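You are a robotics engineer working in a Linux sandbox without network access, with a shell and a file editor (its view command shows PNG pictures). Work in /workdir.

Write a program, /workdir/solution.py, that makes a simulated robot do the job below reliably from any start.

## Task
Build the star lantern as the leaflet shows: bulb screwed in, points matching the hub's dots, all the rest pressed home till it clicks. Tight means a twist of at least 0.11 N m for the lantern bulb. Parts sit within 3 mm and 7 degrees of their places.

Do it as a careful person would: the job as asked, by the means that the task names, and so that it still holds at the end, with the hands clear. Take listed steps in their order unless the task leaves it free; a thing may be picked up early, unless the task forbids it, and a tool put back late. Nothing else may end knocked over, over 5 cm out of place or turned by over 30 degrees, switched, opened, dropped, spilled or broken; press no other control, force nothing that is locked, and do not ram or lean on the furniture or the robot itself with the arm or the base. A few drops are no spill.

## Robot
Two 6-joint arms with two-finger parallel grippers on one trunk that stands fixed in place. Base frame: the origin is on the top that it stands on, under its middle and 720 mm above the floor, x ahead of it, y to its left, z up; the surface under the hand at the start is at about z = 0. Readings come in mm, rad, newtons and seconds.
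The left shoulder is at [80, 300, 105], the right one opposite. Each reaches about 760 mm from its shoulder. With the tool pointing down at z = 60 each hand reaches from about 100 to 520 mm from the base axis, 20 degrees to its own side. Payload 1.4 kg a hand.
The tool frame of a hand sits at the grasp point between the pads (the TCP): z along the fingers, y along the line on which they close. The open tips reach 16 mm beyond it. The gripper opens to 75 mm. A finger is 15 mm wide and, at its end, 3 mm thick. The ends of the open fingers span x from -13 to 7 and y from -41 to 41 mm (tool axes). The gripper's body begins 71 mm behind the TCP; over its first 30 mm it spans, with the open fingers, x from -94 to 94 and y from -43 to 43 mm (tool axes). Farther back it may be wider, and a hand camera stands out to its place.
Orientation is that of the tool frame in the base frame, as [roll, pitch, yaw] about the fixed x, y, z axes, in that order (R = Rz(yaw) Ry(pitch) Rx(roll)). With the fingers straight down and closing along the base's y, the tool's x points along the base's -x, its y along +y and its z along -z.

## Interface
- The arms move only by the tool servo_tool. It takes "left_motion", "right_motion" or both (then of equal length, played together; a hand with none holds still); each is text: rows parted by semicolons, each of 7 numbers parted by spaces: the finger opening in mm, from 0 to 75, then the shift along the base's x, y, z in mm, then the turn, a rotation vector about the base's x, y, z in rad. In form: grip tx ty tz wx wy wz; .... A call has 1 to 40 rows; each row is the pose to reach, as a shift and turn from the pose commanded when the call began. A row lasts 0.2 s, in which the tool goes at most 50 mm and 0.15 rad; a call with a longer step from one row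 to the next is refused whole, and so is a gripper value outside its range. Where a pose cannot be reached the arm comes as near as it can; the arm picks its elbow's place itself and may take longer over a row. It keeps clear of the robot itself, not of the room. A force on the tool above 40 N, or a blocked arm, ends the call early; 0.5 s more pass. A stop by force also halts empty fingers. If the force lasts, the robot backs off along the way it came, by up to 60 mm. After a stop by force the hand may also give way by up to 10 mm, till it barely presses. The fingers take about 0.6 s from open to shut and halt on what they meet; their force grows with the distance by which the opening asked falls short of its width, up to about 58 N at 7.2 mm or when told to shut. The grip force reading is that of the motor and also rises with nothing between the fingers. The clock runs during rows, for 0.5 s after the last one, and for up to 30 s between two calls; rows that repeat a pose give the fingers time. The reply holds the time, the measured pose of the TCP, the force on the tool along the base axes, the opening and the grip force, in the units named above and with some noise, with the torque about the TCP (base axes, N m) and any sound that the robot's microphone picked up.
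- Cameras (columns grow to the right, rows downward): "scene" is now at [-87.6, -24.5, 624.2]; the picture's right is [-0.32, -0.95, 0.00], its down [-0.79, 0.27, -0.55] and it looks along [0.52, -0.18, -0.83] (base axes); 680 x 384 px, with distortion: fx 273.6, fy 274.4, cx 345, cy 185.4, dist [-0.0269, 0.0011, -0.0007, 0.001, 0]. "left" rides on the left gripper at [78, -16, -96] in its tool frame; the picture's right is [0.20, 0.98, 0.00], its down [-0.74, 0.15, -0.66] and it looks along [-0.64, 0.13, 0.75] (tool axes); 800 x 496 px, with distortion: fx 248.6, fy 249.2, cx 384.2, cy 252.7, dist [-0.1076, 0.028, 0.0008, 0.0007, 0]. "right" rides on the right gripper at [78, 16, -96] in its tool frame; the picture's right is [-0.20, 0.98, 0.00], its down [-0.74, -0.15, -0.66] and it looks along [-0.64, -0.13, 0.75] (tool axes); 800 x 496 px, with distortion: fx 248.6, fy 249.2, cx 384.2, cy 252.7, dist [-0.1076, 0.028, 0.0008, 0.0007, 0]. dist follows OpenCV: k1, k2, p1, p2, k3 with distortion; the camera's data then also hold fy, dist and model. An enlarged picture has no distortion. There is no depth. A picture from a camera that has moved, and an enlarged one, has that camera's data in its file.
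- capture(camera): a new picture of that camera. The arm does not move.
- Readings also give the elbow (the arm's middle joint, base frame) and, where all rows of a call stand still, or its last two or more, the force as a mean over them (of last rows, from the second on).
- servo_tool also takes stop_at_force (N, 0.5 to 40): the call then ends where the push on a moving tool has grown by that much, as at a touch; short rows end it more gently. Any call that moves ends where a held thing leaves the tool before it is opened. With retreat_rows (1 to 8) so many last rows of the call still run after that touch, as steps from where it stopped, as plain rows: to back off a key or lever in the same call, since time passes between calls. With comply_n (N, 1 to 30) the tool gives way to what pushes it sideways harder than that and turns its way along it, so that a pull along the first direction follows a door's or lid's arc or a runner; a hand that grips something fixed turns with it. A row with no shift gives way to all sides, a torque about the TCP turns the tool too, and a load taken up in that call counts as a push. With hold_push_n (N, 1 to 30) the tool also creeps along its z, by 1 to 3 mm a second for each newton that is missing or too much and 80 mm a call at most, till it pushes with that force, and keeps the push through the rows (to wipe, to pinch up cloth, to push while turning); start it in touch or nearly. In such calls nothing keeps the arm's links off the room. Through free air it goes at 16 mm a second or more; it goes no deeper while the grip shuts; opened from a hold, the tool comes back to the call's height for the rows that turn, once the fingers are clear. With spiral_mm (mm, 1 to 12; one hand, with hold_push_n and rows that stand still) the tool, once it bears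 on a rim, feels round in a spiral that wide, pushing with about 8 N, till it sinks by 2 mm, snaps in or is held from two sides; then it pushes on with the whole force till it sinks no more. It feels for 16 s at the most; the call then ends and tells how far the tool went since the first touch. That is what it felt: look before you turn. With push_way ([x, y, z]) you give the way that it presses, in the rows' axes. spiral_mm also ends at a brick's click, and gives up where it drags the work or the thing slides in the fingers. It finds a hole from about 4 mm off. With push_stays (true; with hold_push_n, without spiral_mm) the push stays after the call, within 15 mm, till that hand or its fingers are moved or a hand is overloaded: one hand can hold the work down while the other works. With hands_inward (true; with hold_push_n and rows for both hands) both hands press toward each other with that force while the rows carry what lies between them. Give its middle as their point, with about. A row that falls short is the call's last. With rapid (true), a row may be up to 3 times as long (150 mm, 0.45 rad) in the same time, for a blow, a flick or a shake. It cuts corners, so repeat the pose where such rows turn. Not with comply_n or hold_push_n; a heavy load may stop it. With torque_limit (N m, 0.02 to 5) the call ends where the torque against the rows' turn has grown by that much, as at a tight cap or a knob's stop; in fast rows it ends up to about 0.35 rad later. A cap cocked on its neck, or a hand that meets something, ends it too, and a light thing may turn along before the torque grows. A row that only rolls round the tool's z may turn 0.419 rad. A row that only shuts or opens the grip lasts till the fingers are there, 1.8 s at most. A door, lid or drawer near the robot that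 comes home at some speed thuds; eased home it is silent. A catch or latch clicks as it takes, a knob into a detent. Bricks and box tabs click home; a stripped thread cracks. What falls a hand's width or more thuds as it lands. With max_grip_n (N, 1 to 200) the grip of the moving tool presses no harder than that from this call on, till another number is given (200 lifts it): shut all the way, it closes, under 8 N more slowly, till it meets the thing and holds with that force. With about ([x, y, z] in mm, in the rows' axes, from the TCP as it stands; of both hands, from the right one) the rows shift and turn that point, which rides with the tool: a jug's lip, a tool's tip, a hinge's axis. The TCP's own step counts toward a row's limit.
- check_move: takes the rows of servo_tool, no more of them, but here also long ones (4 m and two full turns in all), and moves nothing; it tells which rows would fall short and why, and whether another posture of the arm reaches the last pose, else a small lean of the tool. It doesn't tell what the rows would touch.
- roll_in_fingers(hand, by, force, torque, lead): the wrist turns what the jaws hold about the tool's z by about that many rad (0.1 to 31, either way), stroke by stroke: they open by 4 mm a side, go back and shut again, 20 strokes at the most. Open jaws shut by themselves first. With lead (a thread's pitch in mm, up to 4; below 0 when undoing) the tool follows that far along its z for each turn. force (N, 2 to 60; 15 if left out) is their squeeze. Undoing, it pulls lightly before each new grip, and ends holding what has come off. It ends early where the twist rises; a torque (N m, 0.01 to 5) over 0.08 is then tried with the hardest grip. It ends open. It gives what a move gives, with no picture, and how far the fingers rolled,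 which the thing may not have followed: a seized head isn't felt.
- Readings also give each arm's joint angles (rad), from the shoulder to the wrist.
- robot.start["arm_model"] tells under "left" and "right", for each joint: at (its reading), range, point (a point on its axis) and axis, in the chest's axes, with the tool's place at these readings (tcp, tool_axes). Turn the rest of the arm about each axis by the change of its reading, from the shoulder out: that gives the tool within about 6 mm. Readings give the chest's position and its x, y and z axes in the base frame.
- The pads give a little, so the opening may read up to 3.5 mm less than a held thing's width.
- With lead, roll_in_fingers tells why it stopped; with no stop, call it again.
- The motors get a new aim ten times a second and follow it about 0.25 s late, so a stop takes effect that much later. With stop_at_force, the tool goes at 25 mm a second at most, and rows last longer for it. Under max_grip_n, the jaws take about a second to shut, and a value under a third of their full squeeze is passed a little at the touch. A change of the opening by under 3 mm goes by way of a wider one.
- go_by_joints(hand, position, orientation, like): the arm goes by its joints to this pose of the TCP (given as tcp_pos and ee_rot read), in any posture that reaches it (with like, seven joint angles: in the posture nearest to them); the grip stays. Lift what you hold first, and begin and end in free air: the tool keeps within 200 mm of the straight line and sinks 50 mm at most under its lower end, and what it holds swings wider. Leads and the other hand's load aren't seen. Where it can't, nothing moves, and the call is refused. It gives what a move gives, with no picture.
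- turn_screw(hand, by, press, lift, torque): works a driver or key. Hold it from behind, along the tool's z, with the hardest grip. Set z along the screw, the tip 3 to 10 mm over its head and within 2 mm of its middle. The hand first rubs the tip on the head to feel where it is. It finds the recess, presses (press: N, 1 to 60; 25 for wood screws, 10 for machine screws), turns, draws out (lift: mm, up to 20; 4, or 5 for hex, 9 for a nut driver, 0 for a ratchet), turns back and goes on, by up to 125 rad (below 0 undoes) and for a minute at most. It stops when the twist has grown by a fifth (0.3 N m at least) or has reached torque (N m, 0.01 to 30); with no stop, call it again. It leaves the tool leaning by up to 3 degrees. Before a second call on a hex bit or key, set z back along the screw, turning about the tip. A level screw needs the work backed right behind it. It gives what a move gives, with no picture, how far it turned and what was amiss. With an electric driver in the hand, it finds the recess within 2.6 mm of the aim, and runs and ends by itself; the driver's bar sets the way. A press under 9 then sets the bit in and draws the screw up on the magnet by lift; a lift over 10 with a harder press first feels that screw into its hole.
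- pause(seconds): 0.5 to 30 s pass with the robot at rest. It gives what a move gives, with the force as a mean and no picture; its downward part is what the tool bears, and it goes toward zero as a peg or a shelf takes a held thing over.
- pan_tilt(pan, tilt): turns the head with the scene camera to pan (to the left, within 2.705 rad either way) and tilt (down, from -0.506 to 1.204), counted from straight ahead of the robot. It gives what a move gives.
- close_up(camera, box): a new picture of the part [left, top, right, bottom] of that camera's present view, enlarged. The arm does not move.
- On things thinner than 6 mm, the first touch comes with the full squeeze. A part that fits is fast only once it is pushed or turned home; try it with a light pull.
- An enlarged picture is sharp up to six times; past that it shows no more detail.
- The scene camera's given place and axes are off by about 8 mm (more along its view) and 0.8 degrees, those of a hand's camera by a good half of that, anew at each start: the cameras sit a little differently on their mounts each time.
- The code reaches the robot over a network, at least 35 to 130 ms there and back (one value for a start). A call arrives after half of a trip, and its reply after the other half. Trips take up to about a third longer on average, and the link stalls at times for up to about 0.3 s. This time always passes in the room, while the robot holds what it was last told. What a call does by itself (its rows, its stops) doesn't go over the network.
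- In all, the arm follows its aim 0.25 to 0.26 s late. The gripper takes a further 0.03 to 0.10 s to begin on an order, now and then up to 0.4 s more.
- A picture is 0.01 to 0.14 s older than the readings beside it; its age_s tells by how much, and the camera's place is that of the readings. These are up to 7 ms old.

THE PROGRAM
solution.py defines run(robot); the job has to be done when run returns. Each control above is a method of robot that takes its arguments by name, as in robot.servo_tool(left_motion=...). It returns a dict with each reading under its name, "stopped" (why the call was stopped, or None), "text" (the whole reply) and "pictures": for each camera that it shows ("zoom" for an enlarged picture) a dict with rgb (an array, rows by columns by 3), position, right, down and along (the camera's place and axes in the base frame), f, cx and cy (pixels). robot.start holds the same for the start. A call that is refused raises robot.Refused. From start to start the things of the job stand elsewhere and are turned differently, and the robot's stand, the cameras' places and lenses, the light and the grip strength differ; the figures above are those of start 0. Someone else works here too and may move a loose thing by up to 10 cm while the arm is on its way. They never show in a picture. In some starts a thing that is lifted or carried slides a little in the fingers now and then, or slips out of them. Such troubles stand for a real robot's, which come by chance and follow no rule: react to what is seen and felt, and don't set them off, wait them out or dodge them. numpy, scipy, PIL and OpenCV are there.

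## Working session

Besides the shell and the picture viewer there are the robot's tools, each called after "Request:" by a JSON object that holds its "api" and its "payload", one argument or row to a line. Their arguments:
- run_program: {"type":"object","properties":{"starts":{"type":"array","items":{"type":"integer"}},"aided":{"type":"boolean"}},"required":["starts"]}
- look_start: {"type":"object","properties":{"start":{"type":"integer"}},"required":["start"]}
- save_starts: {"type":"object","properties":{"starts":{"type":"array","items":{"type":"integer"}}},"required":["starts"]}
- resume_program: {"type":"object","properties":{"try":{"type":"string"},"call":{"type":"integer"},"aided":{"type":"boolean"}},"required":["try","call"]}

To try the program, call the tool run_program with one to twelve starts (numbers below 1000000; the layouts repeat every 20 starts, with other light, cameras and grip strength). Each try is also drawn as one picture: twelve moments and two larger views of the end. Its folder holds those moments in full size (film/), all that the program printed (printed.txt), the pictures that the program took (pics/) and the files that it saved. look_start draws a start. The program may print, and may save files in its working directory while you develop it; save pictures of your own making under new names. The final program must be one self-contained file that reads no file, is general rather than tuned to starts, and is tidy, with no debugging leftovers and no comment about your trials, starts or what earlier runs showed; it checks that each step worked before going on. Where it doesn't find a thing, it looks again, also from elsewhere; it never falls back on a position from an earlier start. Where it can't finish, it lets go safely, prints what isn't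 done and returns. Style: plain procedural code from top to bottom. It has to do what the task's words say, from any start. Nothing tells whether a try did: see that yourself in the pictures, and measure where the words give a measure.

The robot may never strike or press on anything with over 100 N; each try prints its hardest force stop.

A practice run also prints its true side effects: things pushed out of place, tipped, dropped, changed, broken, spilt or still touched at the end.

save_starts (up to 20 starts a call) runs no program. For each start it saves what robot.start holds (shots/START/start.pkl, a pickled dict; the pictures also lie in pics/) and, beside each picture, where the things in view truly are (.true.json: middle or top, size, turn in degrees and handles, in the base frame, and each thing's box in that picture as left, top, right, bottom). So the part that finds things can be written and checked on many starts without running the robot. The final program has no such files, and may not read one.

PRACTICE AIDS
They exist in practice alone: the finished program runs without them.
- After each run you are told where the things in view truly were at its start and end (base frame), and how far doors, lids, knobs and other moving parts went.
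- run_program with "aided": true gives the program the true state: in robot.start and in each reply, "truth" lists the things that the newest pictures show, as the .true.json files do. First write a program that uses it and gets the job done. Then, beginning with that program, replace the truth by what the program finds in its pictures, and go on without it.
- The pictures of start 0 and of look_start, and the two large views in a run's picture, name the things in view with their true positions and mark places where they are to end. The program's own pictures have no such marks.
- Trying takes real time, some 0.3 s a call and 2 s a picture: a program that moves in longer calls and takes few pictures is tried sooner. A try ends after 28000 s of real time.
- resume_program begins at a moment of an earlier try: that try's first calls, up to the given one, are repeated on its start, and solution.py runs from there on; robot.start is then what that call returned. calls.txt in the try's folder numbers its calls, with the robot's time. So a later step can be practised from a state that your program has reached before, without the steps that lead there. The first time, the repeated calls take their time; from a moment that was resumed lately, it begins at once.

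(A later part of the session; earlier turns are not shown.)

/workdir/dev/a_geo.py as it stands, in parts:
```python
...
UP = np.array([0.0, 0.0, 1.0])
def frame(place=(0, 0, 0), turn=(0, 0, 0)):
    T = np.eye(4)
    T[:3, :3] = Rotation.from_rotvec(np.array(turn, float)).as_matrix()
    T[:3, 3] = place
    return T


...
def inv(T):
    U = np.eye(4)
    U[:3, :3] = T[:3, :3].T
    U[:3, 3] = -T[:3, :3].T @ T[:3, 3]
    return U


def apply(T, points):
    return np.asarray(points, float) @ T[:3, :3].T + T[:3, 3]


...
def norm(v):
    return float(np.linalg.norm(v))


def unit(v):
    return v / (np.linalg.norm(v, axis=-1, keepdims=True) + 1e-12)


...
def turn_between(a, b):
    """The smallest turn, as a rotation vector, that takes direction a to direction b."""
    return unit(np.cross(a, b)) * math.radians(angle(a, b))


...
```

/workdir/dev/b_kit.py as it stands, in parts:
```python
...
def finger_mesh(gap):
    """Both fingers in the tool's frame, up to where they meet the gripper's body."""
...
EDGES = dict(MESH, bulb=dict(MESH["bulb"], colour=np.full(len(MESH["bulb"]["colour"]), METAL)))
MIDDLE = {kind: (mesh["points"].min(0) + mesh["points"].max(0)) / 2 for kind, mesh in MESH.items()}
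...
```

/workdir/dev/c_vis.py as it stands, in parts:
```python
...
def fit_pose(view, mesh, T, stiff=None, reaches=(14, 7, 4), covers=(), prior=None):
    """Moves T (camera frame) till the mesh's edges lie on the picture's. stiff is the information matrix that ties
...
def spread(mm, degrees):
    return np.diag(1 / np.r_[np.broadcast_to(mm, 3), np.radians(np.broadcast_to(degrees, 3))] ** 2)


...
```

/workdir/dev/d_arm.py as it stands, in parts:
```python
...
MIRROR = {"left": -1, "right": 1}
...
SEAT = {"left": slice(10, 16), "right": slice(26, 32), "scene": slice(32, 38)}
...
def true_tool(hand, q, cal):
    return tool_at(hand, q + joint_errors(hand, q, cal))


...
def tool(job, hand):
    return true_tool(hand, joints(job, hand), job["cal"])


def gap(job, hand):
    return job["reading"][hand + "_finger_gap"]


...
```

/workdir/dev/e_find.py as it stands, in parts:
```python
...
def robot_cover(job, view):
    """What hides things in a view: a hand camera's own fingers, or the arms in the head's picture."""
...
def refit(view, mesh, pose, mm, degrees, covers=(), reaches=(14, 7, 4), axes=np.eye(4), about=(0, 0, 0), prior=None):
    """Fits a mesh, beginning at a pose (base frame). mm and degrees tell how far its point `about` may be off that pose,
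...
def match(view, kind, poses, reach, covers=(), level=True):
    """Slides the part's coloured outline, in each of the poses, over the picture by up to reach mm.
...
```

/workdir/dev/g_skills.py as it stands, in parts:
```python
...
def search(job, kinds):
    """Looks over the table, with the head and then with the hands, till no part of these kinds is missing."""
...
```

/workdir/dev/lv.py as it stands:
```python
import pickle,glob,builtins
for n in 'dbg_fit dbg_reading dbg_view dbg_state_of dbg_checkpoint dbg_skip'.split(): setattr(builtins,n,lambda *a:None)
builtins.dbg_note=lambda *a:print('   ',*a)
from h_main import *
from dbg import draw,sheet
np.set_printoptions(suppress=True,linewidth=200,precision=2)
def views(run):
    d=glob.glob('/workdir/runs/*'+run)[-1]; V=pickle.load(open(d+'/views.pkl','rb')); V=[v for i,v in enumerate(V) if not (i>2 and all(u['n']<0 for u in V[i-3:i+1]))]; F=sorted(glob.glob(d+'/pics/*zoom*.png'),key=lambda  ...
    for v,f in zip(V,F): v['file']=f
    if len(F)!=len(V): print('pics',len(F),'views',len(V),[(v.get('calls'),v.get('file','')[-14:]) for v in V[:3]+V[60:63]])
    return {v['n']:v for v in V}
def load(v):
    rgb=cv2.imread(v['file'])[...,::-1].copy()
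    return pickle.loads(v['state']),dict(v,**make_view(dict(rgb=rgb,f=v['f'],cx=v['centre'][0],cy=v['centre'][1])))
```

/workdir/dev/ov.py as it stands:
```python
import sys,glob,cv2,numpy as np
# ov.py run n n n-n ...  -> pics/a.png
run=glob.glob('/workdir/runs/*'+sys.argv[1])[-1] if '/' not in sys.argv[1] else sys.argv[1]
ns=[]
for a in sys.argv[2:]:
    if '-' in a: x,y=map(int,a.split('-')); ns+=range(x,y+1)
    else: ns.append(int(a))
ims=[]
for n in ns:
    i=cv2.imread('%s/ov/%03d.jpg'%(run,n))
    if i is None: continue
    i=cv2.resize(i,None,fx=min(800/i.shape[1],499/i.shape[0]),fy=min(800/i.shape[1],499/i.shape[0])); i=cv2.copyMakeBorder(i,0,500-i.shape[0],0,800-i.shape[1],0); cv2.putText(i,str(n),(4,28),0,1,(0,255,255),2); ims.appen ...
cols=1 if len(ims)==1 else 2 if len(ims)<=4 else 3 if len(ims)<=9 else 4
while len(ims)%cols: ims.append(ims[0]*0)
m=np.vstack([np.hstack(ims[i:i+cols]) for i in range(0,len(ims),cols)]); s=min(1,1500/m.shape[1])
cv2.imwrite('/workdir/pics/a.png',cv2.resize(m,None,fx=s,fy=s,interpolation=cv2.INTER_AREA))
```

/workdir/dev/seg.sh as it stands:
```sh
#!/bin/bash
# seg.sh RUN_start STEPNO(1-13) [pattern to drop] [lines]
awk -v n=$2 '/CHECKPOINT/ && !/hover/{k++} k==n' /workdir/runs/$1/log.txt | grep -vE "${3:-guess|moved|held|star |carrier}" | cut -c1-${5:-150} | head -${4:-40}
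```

```bash
cd /workdir/dev; ./seg.sh 020_start17 1 'guess|moved|carrier' 70; echo; ./seg.sh 020_start14 1 'guess|carrier' 70
```

```text
[115 134s p65] CHECKPOINT bulb real 310
[115 134s p65] PLAN bulb right (18, 0, 0, -15) 0 1.4 True [ 391. -194.   20.] [0. 0. 1.]
[117 137s p66] seen from above bulb [ 0.6  5.9 -0. ] [-1.2 -0.5  0. ] 0.7630617463222429 0
[121 140s p67] approach 22 quality 0.88 off [-1.  -0.5 -1.6]
[124 142s p68] approach 0 quality 0.88 off [-1.6 -0.3  0.2]
[125 144s p68] gripped bulb 16.8 25.8
[127 145s p69] held bulb 0.41 [-2.  -0.8  0.7] [-0.9 -1.   0.3]
[129 148s p70] held bulb 0.58 [-0. -0. -0.] [-0.  0. -0.]
[129 148s p70] star 0.66 [ 0.4 -0.8  1.3] [-0.  -0.4  0.1]
[129 148s p70] CHECKPOINT hover bulb real 342
[131 149s p71] held bulb 0.45 [-0. -0. -0.] [-0.  0. -0.]
[131 149s p71] star 0.62 [-0.4 -0.4 -0.5] [ 0.   0.1 -0.2]
[135 153s p72] held bulb 0.42 [-0. -0. -0.] [ 0. -0.  0.]
[135 153s p72] star 0.60 [ 0.4 -0.4 -0.5] [ 0.1 -0.  -0.3]
[135 153s p72]   >> bulb touch [-4.  -2.3 -3.9] [6.9 7.7 0.1] [ 0.72 -0.7   0.01] 10
[137 158s p73] held bulb 0.42 [ 0. -0. -0.] [-0.  0. -0.]
[137 158s p73] star 0.59 [0.8 1.1 0. ] [ 0.  -0.2  0.2]
[137 158s p73]   >> bulb felt in [ 2.4 -2.3 -7.2] [-0.2  0.3 -0. ]
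[139 159s p74] held bulb 0.39 [ 0.  0. -0.] [-0. -0. -0.]
[139 159s p74] star 0.58 [2.1 1.5 0.6] [0.2 0.7 0.1]
[141 161s p75] held bulb 0.45 [ 0.  0. -0.] [0. 0. 0.]
[141 161s p75] star 0.57 [-1.7  0.3  0.7] [0.5 0.5 0.2]
[141 161s p75] socket [ 0.6 -3.8] [ 0.6 -3.8]
[144 163s p76] held bulb 0.40 [ 0.  0. -0.] [ 0. -0. -0.]
[144 163s p76] star 0.15 [-4.8 -5.9  1.5] [0.  0.  2.6]
[144 163s p76]   >> bulb felt in [ 0.2 -2.   8.2] [-9.5  0.1  0. ]
[214 213s p126] no way right None True
[227 223s p136] no way left None True
[234 230s p141] no way right None True
[289 266s p185] no way right None True
[340 302s p225] no way right None True
[340 302s p225] STEP bulb False 169s
[340 302s p225] END real 789

[92 101s p55] CHECKPOINT bulb real 258
[92 101s p55] PLAN bulb left (18, 0, 0, -30) 0 4.0 True [332. 160.  20.] [0. 0. 1.]
[93 105s p55] no way left [-1.23905416  0.75519766  0.91910788  0.96219143  1.85745827  0.51938431] True
[93 105s p55] PLAN bulb right (18, 0, 0, -30) 0 4.0 True [332. 160.  20.] [0. 0. 1.]
[95 108s p56] seen from above bulb [-1.8 -0.7 -0. ] [-1.  -0.2  0. ] 2.0574820845830226 0
[96 110s p56] moved, off by [-1.1 -0.6 -0.4] [ 0.1  0.2 -0.2]
[97 110s p57] approach 21 quality 0.88 off [ 0.4  1.5 -0.8]
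[98 111s p57] moved, off by [-0.4  0.3 -0.3] [ 0.2  0.3 -0.1]
[99 111s p58] approach 0 quality 0.78 off [ 0.3  0.1 -0.3]
[100 112s p58] gripped bulb 17.1 30.7
[102 114s p59] held bulb 0.77 [-1.8 -0.1  1.1] [0.1 0.2 0.1]
[104 117s p60] held bulb 0.80 [-0.  0. -0.] [-0. -0. -0.]
[104 117s p60] star 0.62 [-2.4  1.9  1.4] [0.1 0.2 0.2]
[104 117s p60] CHECKPOINT hover bulb real 289
[105 119s p60] moved, off by [ 2.6  2.2 -2.5] [0.1 0.3 0. ]
[106 119s p61] held bulb 0.70 [-0. -0. -0.] [ 0. -0.  0.]
[106 119s p61] star 0.54 [-0.3 -1.5  0.6] [ 0.3  0.1 -0.1]
[108 121s p61] moved, off by [ 1.6 -1.  -1.1] [-0.3  0.2  0. ]
[110 122s p62] held bulb 0.70 [-0. -0.  0.] [0. 0. 0.]
[110 122s p62] star 0.52 [-0.6 -1.2  0. ] [ 0.3  0.1 -0.1]
[110 122s p62]   >> bulb touch [-3.   1.3  0.4] [ 3.1 -9.8 -0.1] [-0.95 -0.3   0.  ] 10
[112 127s p63] held bulb 0.64 [-0. -0.  0.] [0. 0. 0.]
[112 127s p63] star 0.57 [ 2.  -1.  -0.1] [-0.   0.6 -0.1]
[112 127s p63]   >> bulb felt in [-1.8  1.  -4. ] [ 0.2 -0.6 -0. ]
[114 128s p64] held bulb 0.56 [-0. -0. -0.] [-0.  0. -0.]
[114 128s p64] star 0.54 [-1.3  0.9  0.6] [-0.   0.8  0.1]
[116 130s p65] held bulb 0.58 [ 0.  0. -0.] [-0. -0. -0.]
[116 130s p65] star 0.57 [ 3.6 -2.6  0.4] [ 0.   0.3 -0.2]
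[116 130s p65] socket [-1.8 -1.1] [-1.9 -1.2]
[118 132s p66] held bulb 0.55 [-0.  0. -0.] [-0. -0. -0.]
[118 132s p66] star 0.55 [ 0.6 -0.7  0.3] [ 0.1  0.5 -0. ]
[122 136s p67] star 0.58 [ 1.  -0.7  0. ] [-0.  0.  0.]
[122 136s p67] RESULT bulb 0.76 0.75 [-0.5 -0.2  3.7] [ 0.2  0.  -0. ]
[122 136s p67] STEP bulb False 35s
[123 140s p67] END real 349
```

```bash
cd /workdir/dev; python3 ov.py 020_start9 87 88 89 91 92 95 99 100 102; ./seg.sh 020_start9 3 'guess|moved|carrier|held|star ' 200 | sed -n 38,110p
```

```text
[346 462s p128]   >> battery felt in [ 2.2 -0.6 -4.6] [ 0.6 -0.3  0. ]
[347 463s p128]   >> battery press 3 clicks 0 [ 2.3 -1.  -8. ] [ 0.4 -0.3  0. ]
[348 465s p128]   >> battery press 7 clicks 0 [  2.7   0.1 -11. ] [ 0.4  0.1 -0. ]
[349 466s p128]   >> battery press 12 clicks 0 [  3.1   0.7 -11.4] [ 0.5  0.2 -0. ]
[350 467s p128]   >> battery press 18 clicks 0 [  4.1   1.3 -12.4] [ 0.8  0.1 -0. ]
[351 469s p128]   >> battery press 26 clicks 0 [  4.8   1.5 -14.3] [ 0.9  0.7 -0. ]
[354 472s p129]   >> battery felt in [ 2.1  2.6 10.1] [ 0.4 11.6 -0.1]
[363 485s p130] PLAN battery right (12, 0, 0, 30) 0 7.9 True [ 374. -185.   14.] [0. 0. 1.]
[365 492s p130] late [ 0.007  0.024 -0.026  0.047  0.001 -0.01 ]
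[390 516s p143] PLAN battery right (12, 0, 0, 30) 0 7.9 True [ 374. -185.   14.] [0. 0. 1.]
[415 542s p156] PLAN battery right (12, 0, 0, 30) 0 7.9 True [ 374. -185.   14.] [0. 0. 1.]
[440 569s p169] PLAN battery right (12, 0, 0, 30) 0 7.9 True [ 374. -185.   14.] [0. 0. 1.]
[465 596s p182] PLAN battery right (12, 0, 0, 30) 0 7.9 True [ 374. -185.   14.] [0. 0. 1.]
[490 623s p195] PLAN battery right (12, 0, 0, 30) 0 7.9 True [ 374. -185.   14.] [0. 0. 1.]
[515 650s p208] PLAN battery right (12, 0, 0, 30) 0 7.9 True [ 374. -185.   14.] [0. 0. 1.]
[540 676s p221] PLAN battery right (12, 0, 0, 30) 0 7.9 True [ 374. -185.   14.] [0. 0. 1.]
[565 703s p234] PLAN battery right (12, 0, 0, 30) 0 7.9 True [ 374. -185.   14.] [0. 0. 1.]
[590 730s p247] PLAN battery right (12, 0, 0, 30) 0 7.9 True [ 374. -185.   14.] [0. 0. 1.]
[615 757s p260] PLAN battery right (12, 0, 0, 30) 0 7.9 True [ 374. -185.   14.] [0. 0. 1.]
[640 784s p273] PLAN battery right (12, 0, 0, 30) 0 7.9 True [ 374. -185.   14.] [0. 0. 1.]
[665 811s p286] PLAN battery right (12, 0, 0, 30) 0 7.9 True [ 374. -185.   14.] [0. 0. 1.]
[690 838s p299] PLAN battery right (12, 0, 0, 30) 0 7.8 True [ 374. -185.   14.] [0. 0. 1.]
[715 864s p312] PLAN battery right (12, 0, 0, 30) 0 7.9 True [ 374. -185.   14.] [0. 0. 1.]
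[740 891s p325] PLAN battery right (12, 0, 0, 30) 0 7.9 True [ 374. -185.   14.] [0. 0. 1.]
[765 919s p338] PLAN battery right (12, 0, 0, 30) 0 7.9 True [ 374. -185.   14.] [0. 0. 1.]
[790 945s p351] PLAN battery right (12, 0, 0, 30) 0 7.9 True [ 374. -185.   14.] [0. 0. 1.]
[793 949s p353] STEP battery False 633s
[794 953s p353] END real 1845
```

View /workdir/pics/a.png

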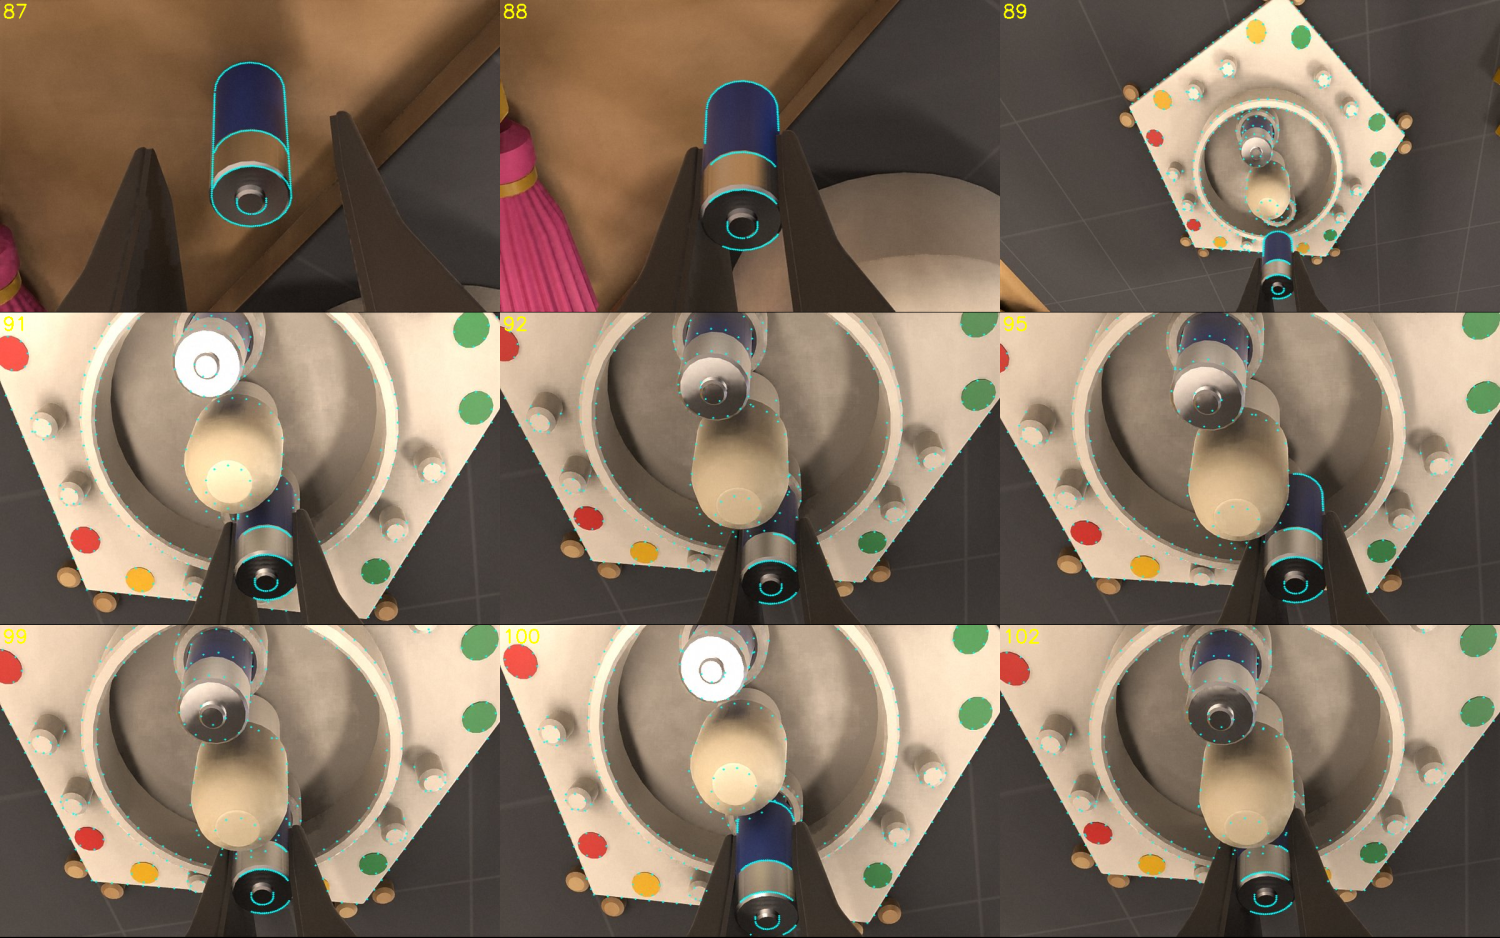

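```bash
cd /workdir/dev; cat r; ./r <<'EOF'
from lv import *
V=views('020_start9')
for n in list(range(85,104))+[126,127,128,129,130]:
    v=V[n]; job=pickle.loads(V[n+1]['state']) if n+1 in V else None
    tr=v['truth']
    b=[(t['centre'],t['tilt']) for t in tr if 'battery' in t['name']]
    h=[(t['centre'],t['yaw'],t['tilt']) for t in tr if 'hub' in t['name']]
    print(n,v['calls'],b,h)
print(V[91]['truth'][0])
EOF
```

```text
#!/bin/bash
cd /workdir/dev; cat > _t.py; python3 _t.py "$@"
85 228 [([366.0, -603.0, 15.0], 0), ([383.0, -219.0, 30.0], 0)] [([377.0, -201.0, 19.0], -90.0, 0)]
86 231 [([366.0, -603.0, 15.0], 0), ([383.0, -219.0, 30.0], 0)] [([377.0, -201.0, 19.0], -90.0, 0)]
87 233 [([366.0, -603.0, 15.0], 0), ([383.0, -219.0, 30.0], 0)] [([377.0, -201.0, 19.0], -90.0, 0)]
88 236 [([365.0, -602.0, 56.0], 1), ([383.0, -219.0, 30.0], 0)] [([377.0, -201.0, 19.0], -90.0, 0)]
89 238 [([382.0, -187.0, 69.0], 3), ([383.0, -219.0, 30.0], 0)] [([377.0, -201.0, 19.0], -90.0, 0)]
90 240 [([382.0, -184.0, 55.0], 8), ([383.0, -219.0, 30.0], 0)] [([377.0, -201.0, 19.0], -90.0, 0)]
91 244 [([380.0, -184.0, 40.0], 9), ([383.0, -219.0, 30.0], 0)] [([377.0, -201.0, 19.0], -90.0, 0)]
92 246 [([381.0, -181.0, 39.0], 4), ([382.0, -219.0, 30.0], 0)] [([376.0, -201.0, 19.0], -90.0, 0)]
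93 249 [([380.0, -185.0, 53.0], 10), ([383.0, -219.0, 30.0], 0)] [([377.0, -201.0, 19.0], -90.0, 0)]
94 253 [([380.0, -185.0, 41.0], 10), ([383.0, -219.0, 30.0], 0)] [([377.0, -201.0, 19.0], -90.0, 0)]
95 255 [([375.0, -184.0, 39.0], 3), ([382.0, -219.0, 30.0], 0)] [([376.0, -200.0, 19.0], -90.0, 0)]
96 257 [([376.0, -185.0, 79.0], 3), ([382.0, -219.0, 30.0], 0)] [([376.0, -200.0, 19.0], -90.0, 0)]
97 259 [([384.0, -188.0, 63.0], 9), ([382.0, -219.0, 30.0], 0)] [([376.0, -200.0, 19.0], -90.0, 0)]
98 262 [([382.0, -185.0, 39.0], 10), ([383.0, -219.0, 30.0], 0)] [([377.0, -201.0, 19.0], -90.0, 0)]
99 264 [([382.0, -186.0, 39.0], 3), ([383.0, -219.0, 30.0], 0)] [([377.0, -201.0, 19.0], -90.0, 0)]
100 272 [([381.0, -183.0, 49.0], 15), ([383.0, -219.0, 30.0], 0)] [([377.0, -201.0, 19.0], -90.0, 0)]
101 276 [([382.0, -182.0, 39.0], 14), ([383.0, -219.0, 30.0], 0)] [([377.0, -200.0, 19.0], -90.0, 0)]
102 278 [([383.0, -184.0, 39.0], 2), ([383.0, -218.0, 30.0], 0)] [([377.0, -200.0, 19.0], -90.0, 0)]
103 280 [([383.0, -184.0, 39.0], 2), ([383.0, -219.0, 30.0], 0)] [([377.0, -201.0, 19.0], -90.0, 0)]
126 340 [([384.0, -183.0, 54.0], 9), ([383.0, -219.0, 30.0], 0)] [([377.0, -200.0, 19.0], -90.0, 0)]
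127 344 [([381.0, -183.0, 40.0], 9), ([383.0, -219.0, 30.0], 0)] [([377.0, -201.0, 19.0], -90.0, 0)]
128 346 [([382.0, -182.0, 38.0], 3), ([383.0, -218.0, 30.0], 0)] [([377.0, -200.0, 19.0], -90.0, 0)]
129 354 [([384.0, -181.0, 53.0], 12), ([384.0, -218.0, 50.0], 12)] [([376.0, -199.0, 41.0], -90.0, 11)]
130 363 [([361.0, -604.0, 33.0], 3), ([336.0, -632.0, 25.0], 5)] [([344.0, -613.0, 16.0], -131.0, 5)]
{'name': 'red star point', 'centre': [456.0, 237.0, 13.0], 'size': [54.0, 91.0, 25.0], 'yaw': 18.0, 'tilt': 0, 'foot_top_z': [0.0, 25.0]}
```

```bash
cd /workdir/dev; sed -n 1,400p /workdir/runs/020_start9/log.txt | grep -n "" | sed -n '1,0p'; ./seg.sh 020_start9 3 'guess|moved|carrier' 200 | sed -n 90,135p
```

```text
1:[3 1s p2]    guess hub score 0.83 quality 0.66 sure 0.74 [ 367.  -211.7   19.4] [-0.01 -0.01  1.  ]
[317 429s p119] held battery 0.75 [-0.3 -0.   0.3] [-0.1 -0.1  0. ]
[326 441s p120] PLAN battery right (12, 0, 0, 0) 0 6.6 True [ 374. -185.   14.] [0. 0. 1.]
[328 442s p121] seen from above battery [-0.4 -0.8 -0. ] [ 0.  -0.1  0. ] 0.12418800196656951 0
[331 444s p122] approach 16 quality 0.62 off [-0.5 -2.3 -1. ]
[333 445s p123] approach 0 quality 0.58 off [-0.5 -1.  -0.1]
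[334 447s p123] gripped battery 10.9 26.4
[336 448s p124] held battery 0.69 [-0.1 -1.2 -1.1] [-0.5 -0.5 -0.1]
[338 452s p125] held battery 0.82 [-0. -0. -0.] [ 0. -0. -0.]
[338 452s p125] star 0.65 [0.6 1.8 1.1] [-0.2 -0.2 -0. ]
[338 452s p125] CHECKPOINT hover battery real 1038
[340 454s p126] held battery 0.65 [-0. -0. -0.] [-0. -0.  0.]
[340 454s p126] star 0.61 [-0.8 -0.9  0.3] [-0.2  0.2 -0. ]
[344 457s p127] held battery 0.65 [-0. -0. -0.] [-0.  0.  0.]
[344 457s p127] star 0.57 [-0.2 -1.5  0. ] [-0.1  0.2 -0. ]
[344 457s p127]   >> battery touch [-1.2  1.5 -2.5] [-11.8   0.5   0. ] [ 0.02  1.   -0.  ] 12
[346 462s p128] held battery 0.70 [-0. -0. -0.] [0. 0. 0.]
[346 462s p128] star 0.52 [-0.7 -1.2  0.2] [-0.3  0.2 -0.2]
[346 462s p128]   >> battery felt in [ 2.2 -0.6 -4.6] [ 0.6 -0.3  0. ]
[347 463s p128]   >> battery press 3 clicks 0 [ 2.3 -1.  -8. ] [ 0.4 -0.3  0. ]
[348 465s p128]   >> battery press 7 clicks 0 [  2.7   0.1 -11. ] [ 0.4  0.1 -0. ]
[349 466s p128]   >> battery press 12 clicks 0 [  3.1   0.7 -11.4] [ 0.5  0.2 -0. ]
[350 467s p128]   >> battery press 18 clicks 0 [  4.1   1.3 -12.4] [ 0.8  0.1 -0. ]
[351 469s p128]   >> battery press 26 clicks 0 [  4.8   1.5 -14.3] [ 0.9  0.7 -0. ]
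[354 472s p129] held battery 0.44 [-0. -0. -0.] [-0.  0. -0.]
[354 472s p129] star 0.16 [-2.4  0.1  0.4] [ 0.1 -0.4  0. ]
[354 472s p129]   >> battery felt in [ 2.1  2.6 10.1] [ 0.4 11.6 -0.1]
[363 485s p130] PLAN battery right (12, 0, 0, 30) 0 7.9 True [ 374. -185.   14.] [0. 0. 1.]
[365 492s p130] late [ 0.007  0.024 -0.026  0.047  0.001 -0.01 ]
[390 516s p143] PLAN battery right (12, 0, 0, 30) 0 7.9 True [ 374. -185.   14.] [0. 0. 1.]
[415 542s p156] PLAN battery right (12, 0, 0, 30) 0 7.9 True [ 374. -185.   14.] [0. 0. 1.]
[440 569s p169] PLAN battery right (12, 0, 0, 30) 0 7.9 True [ 374. -185.   14.] [0. 0. 1.]
[465 596s p182] PLAN battery right (12, 0, 0, 30) 0 7.9 True [ 374. -185.   14.] [0. 0. 1.]
[490 623s p195] PLAN battery right (12, 0, 0, 30) 0 7.9 True [ 374. -185.   14.] [0. 0. 1.]
[515 650s p208] PLAN battery right (12, 0, 0, 30) 0 7.9 True [ 374. -185.   14.] [0. 0. 1.]
[540 676s p221] PLAN battery right (12, 0, 0, 30) 0 7.9 True [ 374. -185.   14.] [0. 0. 1.]
[565 703s p234] PLAN battery right (12, 0, 0, 30) 0 7.9 True [ 374. -185.   14.] [0. 0. 1.]
[590 730s p247] PLAN battery right (12, 0, 0, 30) 0 7.9 True [ 374. -185.   14.] [0. 0. 1.]
[615 757s p260] PLAN battery right (12, 0, 0, 30) 0 7.9 True [ 374. -185.   14.] [0. 0. 1.]
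[640 784s p273] PLAN battery right (12, 0, 0, 30) 0 7.9 True [ 374. -185.   14.] [0. 0. 1.]
[665 811s p286] PLAN battery right (12, 0, 0, 30) 0 7.9 True [ 374. -185.   14.] [0. 0. 1.]
[690 838s p299] PLAN battery right (12, 0, 0, 30) 0 7.8 True [ 374. -185.   14.] [0. 0. 1.]
[715 864s p312] PLAN battery right (12, 0, 0, 30) 0 7.9 True [ 374. -185.   14.] [0. 0. 1.]
[740 891s p325] PLAN battery right (12, 0, 0, 30) 0 7.9 True [ 374. -185.   14.] [0. 0. 1.]
[765 919s p338] PLAN battery right (12, 0, 0, 30) 0 7.9 True [ 374. -185.   14.] [0. 0. 1.]
[790 945s p351] PLAN battery right (12, 0, 0, 30) 0 7.9 True [ 374. -185.   14.] [0. 0. 1.]
[793 949s p353] STEP battery False 633s
```

```bash
cd /workdir/dev; cat > t_err.py <<'EOF'
import sys,re
from lv import *
NAME = {'red star point':'red point','yellow star point':'yellow point','green star point':'green point','lantern bulb':'bulb','short battery':'battery','locking ring':'ring','lantern dome':'dome','tassel':'tassel','hanging loop':'loop'}
def rows(runs):
  for d in sorted(sum((glob.glob('/workdir/runs/%s_start*'%r) for r in runs),[])):
    V={v['n']:v for v in pickle.load(open(d+'/views.pkl','rb'))}
    last=None
    for l in open(d+'/log.txt'):
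        if 'hover' in l: last=True
        m=re.match(r'\[\d+ \d+s p(\d+)\]\s+>> (.*) touch',l)
        if m and last:
            last=False
            n=int(m.group(1))
            if n+1 not in V or not V[n]['truth']: continue
            job=pickle.loads(V[n+1]['state']); v=V[n]
            part=[p for p in job['parts'] if p['state']=='held']
            if not part: continue
            part=part[0]; kind=part['kind']
            T=true_tool(part['hand'],v['joints'],job['cal'])
            P=T@part['pose']
            est=apply(inv(job['star'])@P,MIDDLE[kind])
            hub=[t for t in v['truth'] if 'hub' in t['name']]
            if not hub: continue
            hc=np.array(hub[0]['centre'])+[6,0,0]; hc[2]=9
            c=min((np.array(t['centre'])-hc for t in v['truth'] if NAME.get(t['name'])==kind),key=lambda c:norm(c-est))
            err=est-c
            ray=unit(apply(P,MIDDLE[kind])-v['pose'][:3,3])
            yield d[-11:],n,kind,part['hand'],err@ray,T[:3,:3].T@(err-ray*(err@ray)),apply(part['pose'],part['centre']),job['cal'][SEAT[part['hand']]][:3],err
if __name__=='__main__':
    R=list(rows(sys.argv[1].split(',')))
    for k in sorted({r[2] for r in R}):
        S=[r for r in R if r[2]==k]
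        a=np.array([r[4] for r in S]); y=np.array([r[6][1]*MIRROR[r[3]] for r in S])
        print(k,len(S),'ray %.1f +- %.1f'%(a.mean(),a.std()),'y %.2f +- %.2f'%(y.mean(),y.std()),'corr %.2f'%np.corrcoef(a,y)[0,1],np.mean([r[8] for r in S],0),np.std([r[8] for r in S],0))
    for r in R:
        if r[2] in sys.argv[2:]: print(r[0],r[1],r[3],'%.1f'%r[4],r[5].round(1),r[6].round(1))
EOF
python3 t_err.py 019,020 battery bulb
```

```text
battery 39 ray 1.5 +- 1.9 y -0.62 +- 0.31 corr -0.86 [ 0.2   0.44 -1.31] [0.63 1.34 1.88]
bulb 23 ray 0.3 +- 1.7 y -0.38 +- 0.19 corr -0.70 [ 0.06 -0.22 -0.18] [0.77 0.73 1.35]
dome 15 ray -0.5 +- 0.7 y -0.31 +- 0.14 corr -0.66 [-0.03  0.03  0.49] [0.47 0.65 0.54]
green point 30 ray 0.4 +- 0.9 y -0.47 +- 0.22 corr -0.41 [ 0.12 -0.15 -0.13] [0.89 1.15 0.74]
loop 15 ray 1.2 +- 0.8 y -0.56 +- 0.20 corr -0.67 [ 1.32 -0.43 -0.02] [0.75 0.64 0.57]
red point 16 ray 1.1 +- 1.2 y -0.52 +- 0.17 corr -0.56 [1.37 0.18 0.15] [1.06 0.41 0.79]
ring 15 ray 0.2 +- 0.6 y -0.39 +- 0.12 corr -0.55 [ 0.21  0.08 -0.09] [0.4  0.35 0.55]
tassel 31 ray 0.5 +- 1.7 y -0.36 +- 0.45 corr -0.46 [-0.39  0.35 -0.77] [0.78 1.3  0.95]
yellow point 32 ray 1.3 +- 1.1 y -0.48 +- 0.24 corr -0.62 [ 0.39 -0.59 -0.47] [0.8  1.41 0.64]
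/019_start0 46 right -1.5 [ 0.1 -0.1  0.1] [ 2.7 -0.2 11.4]
/019_start0 63 right 0.8 [-0.2 -0.1 -0.2] [ 0.2 -0.4 10.8]
/019_start0 72 right 2.6 [ 0.3 -0.3  0.2] [-0.3 -0.7 12.8]
/019_start1 51 right -0.5 [-0.1 -0.2 -0.1] [-0.2 -0.1 10.1]
019_start11 61 right 1.1 [-0.1 -0.2 -0.1] [ 0.4 -0.4 10.5]
019_start11 75 right -0.2 [ 0.  -0.6 -0.1] [ 1.5 -0.4 10.4]
019_start11 84 right 2.1 [0.1 0.  0.1] [ 1.  -0.7 12.4]
019_start13 54 right -1.5 [-0.4 -0.2 -0.3] [ 0.9 -0.2 10.6]
019_start13 67 right 1.4 [-0.3  0.7 -0.1] [-0.8 -0.4 11.2]
019_start13 76 right 0.5 [ 0.9 -0.   0.6] [ 1.  -0.4 11.2]
019_start16 41 right -1.3 [-0.1  0.4 -0. ] [ 1.  -0.4 11.2]
019_start16 54 right -4.7 [-2.1 -0.7 -1.7] [2.3 0.2 5.3]
019_start16 78 right 4.1 [3.  0.9 2.1] [ 1.3 -1.2 14.3]
/019_start2 42 left 0.7 [-0.2  0.4 -0.2] [0.  0.4 9.3]
/019_start2 55 left 0.6 [-0.1  0.3 -0.1] [ 0.5  0.5 10.3]
/019_start2 65 left 3.2 [-0.  -0.3  0. ] [-0.7  0.9 13.3]
/019_start3 40 right -0.3 [-0.5 -0.  -0.3] [ 2.3 -0.3 11.8]
/019_start3 54 right 3.7 [-0.6  0.4 -0.4] [-1.6 -0.9 12.7]
/019_start3 63 right 2.6 [-0.5  0.  -0.4] [-0.1 -0.7  8.7]
/019_start4 42 right -0.2 [ 0.2 -0.4  0. ] [-0.1 -0.3 10.5]
/019_start4 55 right 1.2 [-0.8 -0.6 -0.6] [-0.9 -0.4 10.4]
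/019_start4 64 right 2.6 [-0.3  0.  -0.2] [-2.6 -0.6 14. ]
/019_start5 73 right 1.0 [-0.4 -0.3 -0.3] [-0.2 -0.3 10.2]
/019_start5 86 right 1.1 [-0.3 -0.  -0.2] [ 0.  -0.4 10.8]
/019_start6 84 right -0.0 [-0.2  0.  -0.1] [ 1.2 -0.4  9.7]
/019_start6 97 right 0.7 [ 0.3 -0.2  0.2] [ 0.4 -0.5 11.2]
/019_start6 107 right 2.4 [ 0.1 -0.3  0. ] [-2.1 -0.8 12.4]
/019_start7 43 right -1.4 [-0.6  0.2 -0.4] [-0.8 -0.2 11.5]
/019_start7 56 right -1.0 [0.5 0.3 0.4] [ 2.8 -0.3 11.5]
/019_start7 66 right 0.4 [ 0.4 -0.9  0.1] [ 1.4 -0.6  8.6]
/019_start8 72 right 0.3 [0.1 0.2 0.1] [ 1.  -0.8  9.8]
/019_start8 88 right -1.2 [4.1 0.8 2.9] [-1.8 -0.8 10.9]
020_start10 61 right -0.1 [ 0.3 -0.3  0.2] [-0.4 -0.4 10.9]
020_start10 75 right -0.9 [-0.6  0.2 -0.4] [ 1.3 -0.3 13.7]
020_start10 84 right 3.5 [-0.6 -0.6 -0.5] [-2.5 -0.8 13.8]
020_start12 46 right 0.7 [-0.4  0.2 -0.3] [ 0.2 -0.5 10.7]
020_start12 59 right 0.8 [0.1 0.1 0. ] [ 0.2 -0.5 10.7]
020_start12 70 right 1.4 [-0.4 -0.1 -0.3] [ 0.2 -0.6  8.4]
020_start14 62 right -2.1 [ 0.1 -0.4  0. ] [-0.4 -0.1 12.1]
020_start15 71 right 2.0 [ 0.5 -0.2  0.3] [-1.3 -0.3 11.5]
020_start15 84 right 0.9 [-0.2  0.6 -0.1] [ 0.2 -0.6 12.3]
020_start15 93 left 0.9 [-0.3  0.7 -0.3] [-2.7  0.3 12.2]
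020_start17 72 right 4.8 [ 0.5 -0.1  0.3] [-2.7 -0.8 11.9]
020_start18 53 right -0.4 [ 0.1 -0.1  0.1] [ 1.4 -0.5 10.7]
020_start18 66 right 0.2 [-0.1 -0.1 -0.1] [ 0.7 -0.5 12. ]
020_start18 75 right 1.6 [-0.7 -0.8 -0.6] [ 0.4 -0.7 12.3]
020_start19 50 right 0.5 [-0.1  0.6  0. ] [ 1.5 -0.2  8.3]
020_start19 63 right 2.7 [-0.4  0.  -0.3] [-1.4 -0.6 12.8]
020_start19 76 right 1.1 [-0.2  0.  -0.2] [ 0.2 -0.4 11.2]
020_start21 48 right -0.6 [-0.2 -0.2 -0.2] [ 1.4 -0.2 11.7]
020_start21 61 right 4.5 [-0.1 -0.1 -0.1] [ 0.3 -1.   9.6]
020_start21 70 right 2.2 [ 0.2 -0.1  0.1] [-0.6 -0.6 12.6]
020_start28 73 right 4.5 [-0.2  0.7 -0. ] [-1.6 -0.8 11.3]
020_start28 95 right 2.5 [0.6 0.1 0.4] [ 0.1 -1.1 13.9]
020_start28 104 right 2.5 [ 0.5 -0.3  0.3] [-1.4 -1.  12.8]
020_start36 42 right 0.2 [-0.  -0.4 -0.1] [ 1.4 -0.2 10.8]
020_start36 55 right 1.3 [ 0.5 -0.1  0.3] [-1.  -0.4 10.6]
020_start36 96 right 0.3 [-0.5  0.3 -0.3] [ 1.2 -0.3  9.3]
/020_start9 69 right 0.2 [-0.3  0.2 -0.2] [-1.  -0.6 10. ]
/020_start9 82 right 0.0 [-0.4  1.  -0.1] [ 0.6 -0.5 12.6]
/020_start9 91 right 6.4 [-0.  -0.5 -0.1] [-0.9 -1.4 11.5]
/020_start9 127 right 4.9 [-0.4  0.1 -0.3] [ 0.4 -1.2 10.8]
```

```bash
cd /workdir/dev; cat > t_err2.py <<'EOF'
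import sys,re
from t_err import *
builtins.dbg_note=lambda *a:None
from multiprocessing import Pool
def one(d):
    out=[]
    V=views(d.split('/')[-1])
    last=None; n0=None; grip=False
    for l in open(d+'/log.txt'):
        if 'gripped' in l: grip=True
        m=re.match(r'\[\d+ \d+s p(\d+)\] held',l)
        if m and grip: n0=int(m.group(1)); grip=False; last=True; slid=False
        elif m and re.search(r'\[ *-?0\. +-?0\. +-?0\. *\] \[',l) is None: slid=True
        m=re.match(r'\[\d+ \d+s p(\d+)\]\s+>> (.*) touch',l)
        if m and last:
            last=False
            n=int(m.group(1))
            if slid or n+1 not in V or not V[n]['truth']: continue
            job=pickle.loads(V[n+1]['state']); v=V[n]
            part=[p for p in job['parts'] if p['state']=='held']
            if not part: continue
            part=part[0]; kind=part['kind']; hand=part['hand']
            T=true_tool(hand,v['joints'],job['cal'])
            P=T@part['pose']
            est=apply(inv(job['star'])@P,MIDDLE[kind])
            hub=[t for t in v['truth'] if 'hub' in t['name']]
            if not hub: continue
            hc=np.array(hub[0]['centre'])+[6,0,0]; hc[2]=9
            c=min((np.array(t['centre'])-hc for t in v['truth'] if NAME.get(t['name'])==kind),key=lambda c:norm(c-est))
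            ray=unit(apply(P,MIDDLE[kind])-v['pose'][:3,3]); e=(est-c)@ray
            final=part['pose']
            job,view=load(V[n0]); part=[p for p in job['parts'] if p['state']=='held'][0]
            T=tool(job,hand); old=T@part['pose']; at=apply(old,part['centre']); ray=unit(at-view['pose'][:3,3])
            true=apply(T@final,part['centre'])-e*ray
            covers=robot_cover(job,view)
            A=frame(turn=turn_between(UP,ray))
            p1,q1,_=refit(view,EDGES[kind],T@final,(2,2,15),(1.2,4,1.2),covers,(10,5,5),T,part['centre'])
            p1,q1,_=refit(view,EDGES[kind],T@final,(15,15,15),(1.2,4,1.2),covers,(10,5,5),T,part['centre'])
            a1=apply(p1,part['centre']); r1=unit(a1-view['pose'][:3,3])
            y=apply(inv(T),a1-r1*((a1-true)@r1))[1]*MIRROR[hand]
            out.append((d[-11:],n0,kind,hand,e,(at-true)@ray,(a1-true)@ray,y,q1,(T[:3,1]@r1)*MIRROR[hand],gap(job,hand)))
    return out
if __name__=='__main__':
    ds=sorted(sum((glob.glob('/workdir/runs/%s_start*'%r) for r in sys.argv[1].split(',')),[]))
    R=sum(Pool(8).map(one,ds),[])
    pickle.dump(R,open('err2.pkl','wb'))
    for k in sorted({r[2] for r in R}):
        S=np.array([r[4:] for r in R if r[2]==k])
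        print(k,len(S),'now,prior,pic,y at truth,q,slope,gap',S.mean(0),S.std(0))
EOF
nproc; time python3 t_err2.py 019,020
```

```text
2
battery 29 now,prior,pic,y at truth,q,slope,gap [ 1.3   1.51  1.32 -0.42  0.75 -0.12 10.9 ] [1.65 1.88 1.66 0.16 0.06 0.01 0.09]
bulb 23 now,prior,pic,y at truth,q,slope,gap [ 0.25  0.34 -0.26 -0.37  0.76 -0.12 16.77] [1.66 1.8  1.16 0.15 0.07 0.01 0.11]
dome 15 now,prior,pic,y at truth,q,slope,gap [-0.46  0.19 -1.13 -0.37  0.88 -0.13 16.73] [0.73 1.16 0.48 0.12 0.08 0.01 0.09]
green point 29 now,prior,pic,y at truth,q,slope,gap [ 0.43  0.89 -0.06 -0.43  0.72 -0.13 53.25] [0.94 1.46 0.77 0.2  0.06 0.02 0.38]
loop 15 now,prior,pic,y at truth,q,slope,gap [ 1.16  1.73  1.36 -0.42  0.6  -0.13 13.43] [0.83 1.5  0.86 0.13 0.07 0.01 0.58]
red point 16 now,prior,pic,y at truth,q,slope,gap [ 1.12  1.39  0.85 -0.38  0.65 -0.13 53.51] [1.2  1.91 0.78 0.15 0.07 0.01 0.46]
ring 15 now,prior,pic,y at truth,q,slope,gap [ 0.21  0.49 -0.08 -0.37  0.69 -0.13 69.55] [0.57 0.83 0.44 0.1  0.05 0.01 0.26]
tassel 30 now,prior,pic,y at truth,q,slope,gap [ 0.52  0.49  0.74 -0.31  0.67 -0.12 13.25] [1.7  2.03 1.49 0.47 0.08 0.01 0.38]
yellow point 28 now,prior,pic,y at truth,q,slope,gap [ 1.25  1.32  1.1  -0.33  0.49 -0.13 53.41] [1.04 1.37 0.98 0.18 0.04 0.02 0.36]
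real	0m7.322s
user	0m13.227s
sys	0m0.915s
```

```bash
cd /workdir/dev; ./r <<'EOF'
import pickle,numpy as np
np.set_printoptions(suppress=True,precision=2,linewidth=200)
R=pickle.load(open('err2.pkl','rb'))
for s in sorted({(r[0],r[3]) for r in R}):
    y=np.array([r[7] for r in R if (r[0],r[3])==s and r[2]!='tassel']); print(s,len(y),y.mean().round(2),y.std().round(2))
for ks in (['battery'],['bulb'],['dome','ring'],['loop'],['red point','green point','yellow point'],['tassel']):
    S=np.array([r[4:] for r in R if r[2] in ks])
    C=np.c_[S[:,1],S[:,2],(S[:,3]+0.38)/-S[:,5]]
    M=C.T@C/len(C); w=np.linalg.solve(M,np.ones(3)); w/=w.sum()
    print(ks,'w',w,'rms',np.sqrt(np.mean((C@w)**2)).round(2),'now',np.sqrt(np.mean(S[:,0]**2)).round(2))
    for w in ([0,.4,.6],[.1,.4,.5],[.2,.3,.5],[0.1,0.5,0.4]): e=C@np.array(w); print('    ',w,np.sqrt(np.mean(e**2)).round(2),np.abs(e).max().round(1),e.mean().round(1))
EOF
```

```text
('/019_start0', 'left') 1 -0.23 0.0
('/019_start0', 'right') 8 -0.32 0.04
('/019_start1', 'right') 1 -0.17 0.0
('/019_start2', 'left') 9 -0.39 0.21
('/019_start2', 'right') 1 -0.45 0.0
('/019_start3', 'right') 11 -0.42 0.07
('/019_start4', 'left') 5 -0.38 0.11
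('/019_start4', 'right') 5 -0.3 0.05
('/019_start5', 'right') 2 -0.23 0.04
('/019_start6', 'right') 4 -0.4 0.05
('/019_start7', 'left') 1 -0.22 0.0
('/019_start7', 'right') 9 -0.47 0.13
('/019_start8', 'right') 2 -0.87 0.12
('/020_start9', 'right') 4 -0.57 0.07
('019_start11', 'left') 1 -0.3 0.0
('019_start11', 'right') 7 -0.31 0.05
('019_start13', 'left') 2 -0.2 0.1
('019_start13', 'right') 9 -0.33 0.05
('019_start16', 'right') 1 -0.53 0.0
('020_start10', 'left') 3 -0.45 0.16
('020_start10', 'right') 8 -0.4 0.06
('020_start12', 'right') 11 -0.42 0.07
('020_start14', 'right') 1 -0.37 0.0
('020_start15', 'left') 3 -0.14 0.05
('020_start15', 'right') 8 -0.42 0.08
('020_start17', 'right') 1 -0.28 0.0
('020_start18', 'right') 11 -0.59 0.11
('020_start19', 'left') 1 -0.49 0.0
('020_start19', 'right') 10 -0.24 0.15
('020_start21', 'right') 10 -0.33 0.06
('020_start28', 'right') 9 -0.63 0.08
('020_start36', 'left') 2 -0.21 0.03
('020_start36', 'right') 9 -0.22 0.11
['battery'] w [0.14 0.18 0.69] rms 1.08 now 2.11
     [0, 0.4, 0.6] 1.13 3.7 0.4
     [0.1, 0.4, 0.5] 1.19 3.3 0.6
     [0.2, 0.3, 0.5] 1.18 3.3 0.6
     [0.1, 0.5, 0.4] 1.32 3.4 0.7
['bulb'] w [0.16 0.41 0.43] rms 0.92 now 1.67
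     [0, 0.4, 0.6] 0.98 2.3 -0.0
     [0.1, 0.4, 0.5] 0.93 2.5 -0.0
     [0.2, 0.3, 0.5] 0.93 2.4 0.1
     [0.1, 0.5, 0.4] 0.93 2.9 -0.0
['dome', 'ring'] w [0.19 0.37 0.44] rms 0.54 now 0.75
     [0, 0.4, 0.6] 0.59 1.6 -0.1
     [0.1, 0.4, 0.5] 0.55 1.7 -0.1
     [0.2, 0.3, 0.5] 0.55 1.7 -0.0
     [0.1, 0.5, 0.4] 0.56 1.7 -0.2
['loop'] w [0.06 0.27 0.67] rms 0.92 now 1.43
     [0, 0.4, 0.6] 0.93 2.4 0.4
     [0.1, 0.4, 0.5] 0.98 2.4 0.6
     [0.2, 0.3, 0.5] 1.01 2.4 0.6
     [0.1, 0.5, 0.4] 1.07 2.5 0.7
['red point', 'green point', 'yellow point'] w [0.06 0.6  0.34] rms 1.02 now 1.42
     [0, 0.4, 0.6] 1.11 3.5 0.3
     [0.1, 0.4, 0.5] 1.06 3.4 0.4
     [0.2, 0.3, 0.5] 1.08 3.6 0.5
     [0.1, 0.5, 0.4] 1.03 3.1 0.5
['tassel'] w [0.17 0.71 0.12] rms 1.54 now 1.78
     [0, 0.4, 0.6] 2.66 13.2 0.7
     [0.1, 0.4, 0.5] 2.31 11.1 0.7
     [0.2, 0.3, 0.5] 2.32 11.1 0.7
     [0.1, 0.5, 0.4] 1.99 8.9 0.7
```

```bash
cd /workdir/dev; sed -i 's/,gap(job,hand)))$/,gap(job,hand),apply(inv(view["pose"]),a1-r1*((a1-true)@r1))))/; s/S=np.array(\[r\[4:\] for/S=np.array([r[4:-1] for/' t_err2.py; python3 t_err2.py 019,020 >/dev/null; cat > t_fing.py <<'EOF'
from t_err import *
builtins.dbg_note=lambda *a:None
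R=pickle.load(open('err2.pkl','rb'))
def data():
  out=[]
  for s in sorted({(r[0],r[3]) for r in R}):
    X=np.array([r[-1] for r in R if (r[0],r[3])==s and r[2]!='tassel'])
    if len(X)<2: continue
    d=s[0].strip('/'); V=views(d); ns=[int(re.match(r'\[\d+ \d+s p(\d+)',l).group(1)) for l in open('/workdir/runs/'+d+'/log.txt') if 'fingers '+s[1] in l]
    c=np.mean([r[7] for r in R if (r[0],r[3])==s and r[2]!='tassel'])
    last=[r[1] for r in R if (r[0],r[3])==s][-1]
    job=pickle.loads(V[last]['state']); final=inv(V[last]['pose'])@true_tool(s[1],V[last]['joints'],job['cal'])
    out.append((d,s[1],X,c,final,[load(V[n]) for n in ns[:2]]))
  return out
if __name__=='__main__':
  rows=[]
  for d,hand,X,c,final,vs in data():
    row=[c]
    for job,view in vs:
        T,q,_=fit_pose(view,finger_mesh(gap(job,hand)),final,spread(8,0.5),(12,8,4,4),prior=final)
        tip=apply(T,[0,0,8]); row+=[gap(job,hand),q,norm(tip)-norm(apply(final,[0,0,8])),apply(inv(T),X)[:,1].mean()*MIRROR[hand]]
    print(d,hand,len(X),np.array(row)); rows.append(row)
  rows=np.array(rows); print(rows.mean(0),rows.std(0)); print(np.corrcoef(rows.T)[0])
EOF
python3 t_fing.py
```

```text
019_start0 right 8 [-0.32 70.    0.85  0.92 -0.08 30.    0.73 -2.32 -0.71]
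019_start2 left 9 [-0.39 69.9   0.83  0.91 -0.09 30.    0.78 -2.3  -0.82]
019_start3 right 11 [-0.42 69.9   0.8   0.97 -0.15 30.    0.69 -2.19 -0.76]
019_start4 left 5 [-0.38 69.8   0.86  1.11 -0.07 30.    0.76 -2.18 -0.79]
019_start4 right 5 [-0.3  69.8   0.9   0.59 -0.16 30.    0.73 -1.1  -0.49]
019_start5 right 2 [-0.23 70.    0.89  0.87 -0.04 30.    0.71 -1.98 -0.51]
019_start6 right 4 [-0.4  70.    0.82  0.81 -0.09 30.    0.76 -2.46 -0.78]
019_start7 right 9 [-0.47 70.    0.9   1.28 -0.15 29.9   0.75 -2.69 -0.94]
019_start8 right 2 [-0.87 30.7   0.67 -0.15 -0.89]
020_start9 right 4 [-0.57 69.8   0.83  0.8  -0.22 30.    0.75 -2.35 -0.84]
019_start11 right 7 [-0.31 70.    0.89  1.13  0.02 30.    0.75 -2.3  -0.7 ]
019_start13 left 2 [-0.2  70.    0.81  0.95  0.03 30.    0.72 -2.21 -0.59]
019_start13 right 9 [-0.33 70.    0.81  0.91 -0.13 30.    0.71 -2.36 -0.74]
020_start10 left 3 [-0.45 70.1   0.87  1.12 -0.23 30.1   0.68 -2.24 -0.85]
020_start10 right 8 [-0.4  70.1   0.86  1.27 -0.1  30.1   0.72 -2.33 -0.78]
020_start12 right 11 [-0.42 69.8   0.85  0.55 -0.11 30.    0.71 -2.26 -0.78]
020_start15 left 3 [-0.14 69.9   0.81  0.71 -0.03 30.    0.67 -1.93 -0.42]
020_start15 right 8 [-0.42 69.9   0.81  1.13 -0.14 30.    0.72 -2.2  -0.77]
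020_start18 right 11 [-0.59 70.    0.84  1.57 -0.17 29.9   0.79 -2.91 -1.14]
020_start19 right 10 [-0.24 70.1   0.85  0.81 -0.05 30.1   0.68 -1.93 -0.62]
020_start21 right 10 [-0.33 69.9   0.85  0.79 -0.1  30.    0.72 -2.27 -0.77]
020_start28 right 9 [-0.63 69.9   0.85  1.13 -0.28 29.9   0.8  -2.   -1.01]
020_start36 left 2 [-0.21 70.    0.88  0.84 -0.02 30.    0.74 -1.97 -0.57]
020_start36 right 9 [-0.22 70.    0.87  0.96 -0.06 30.    0.7  -2.07 -0.48]Traceback (most recent call last):
  File "/workdir/dev/t_fing.py", line 23, in <module>
    rows=np.array(rows); print(rows.mean(0),rows.std(0)); print(np.corrcoef(rows.T)[0])
ValueError: setting an array element with a sequence. The requested array has an inhomogeneous shape after 1 dimensions. The detected shape was (24,) + inhomogeneous part.
```

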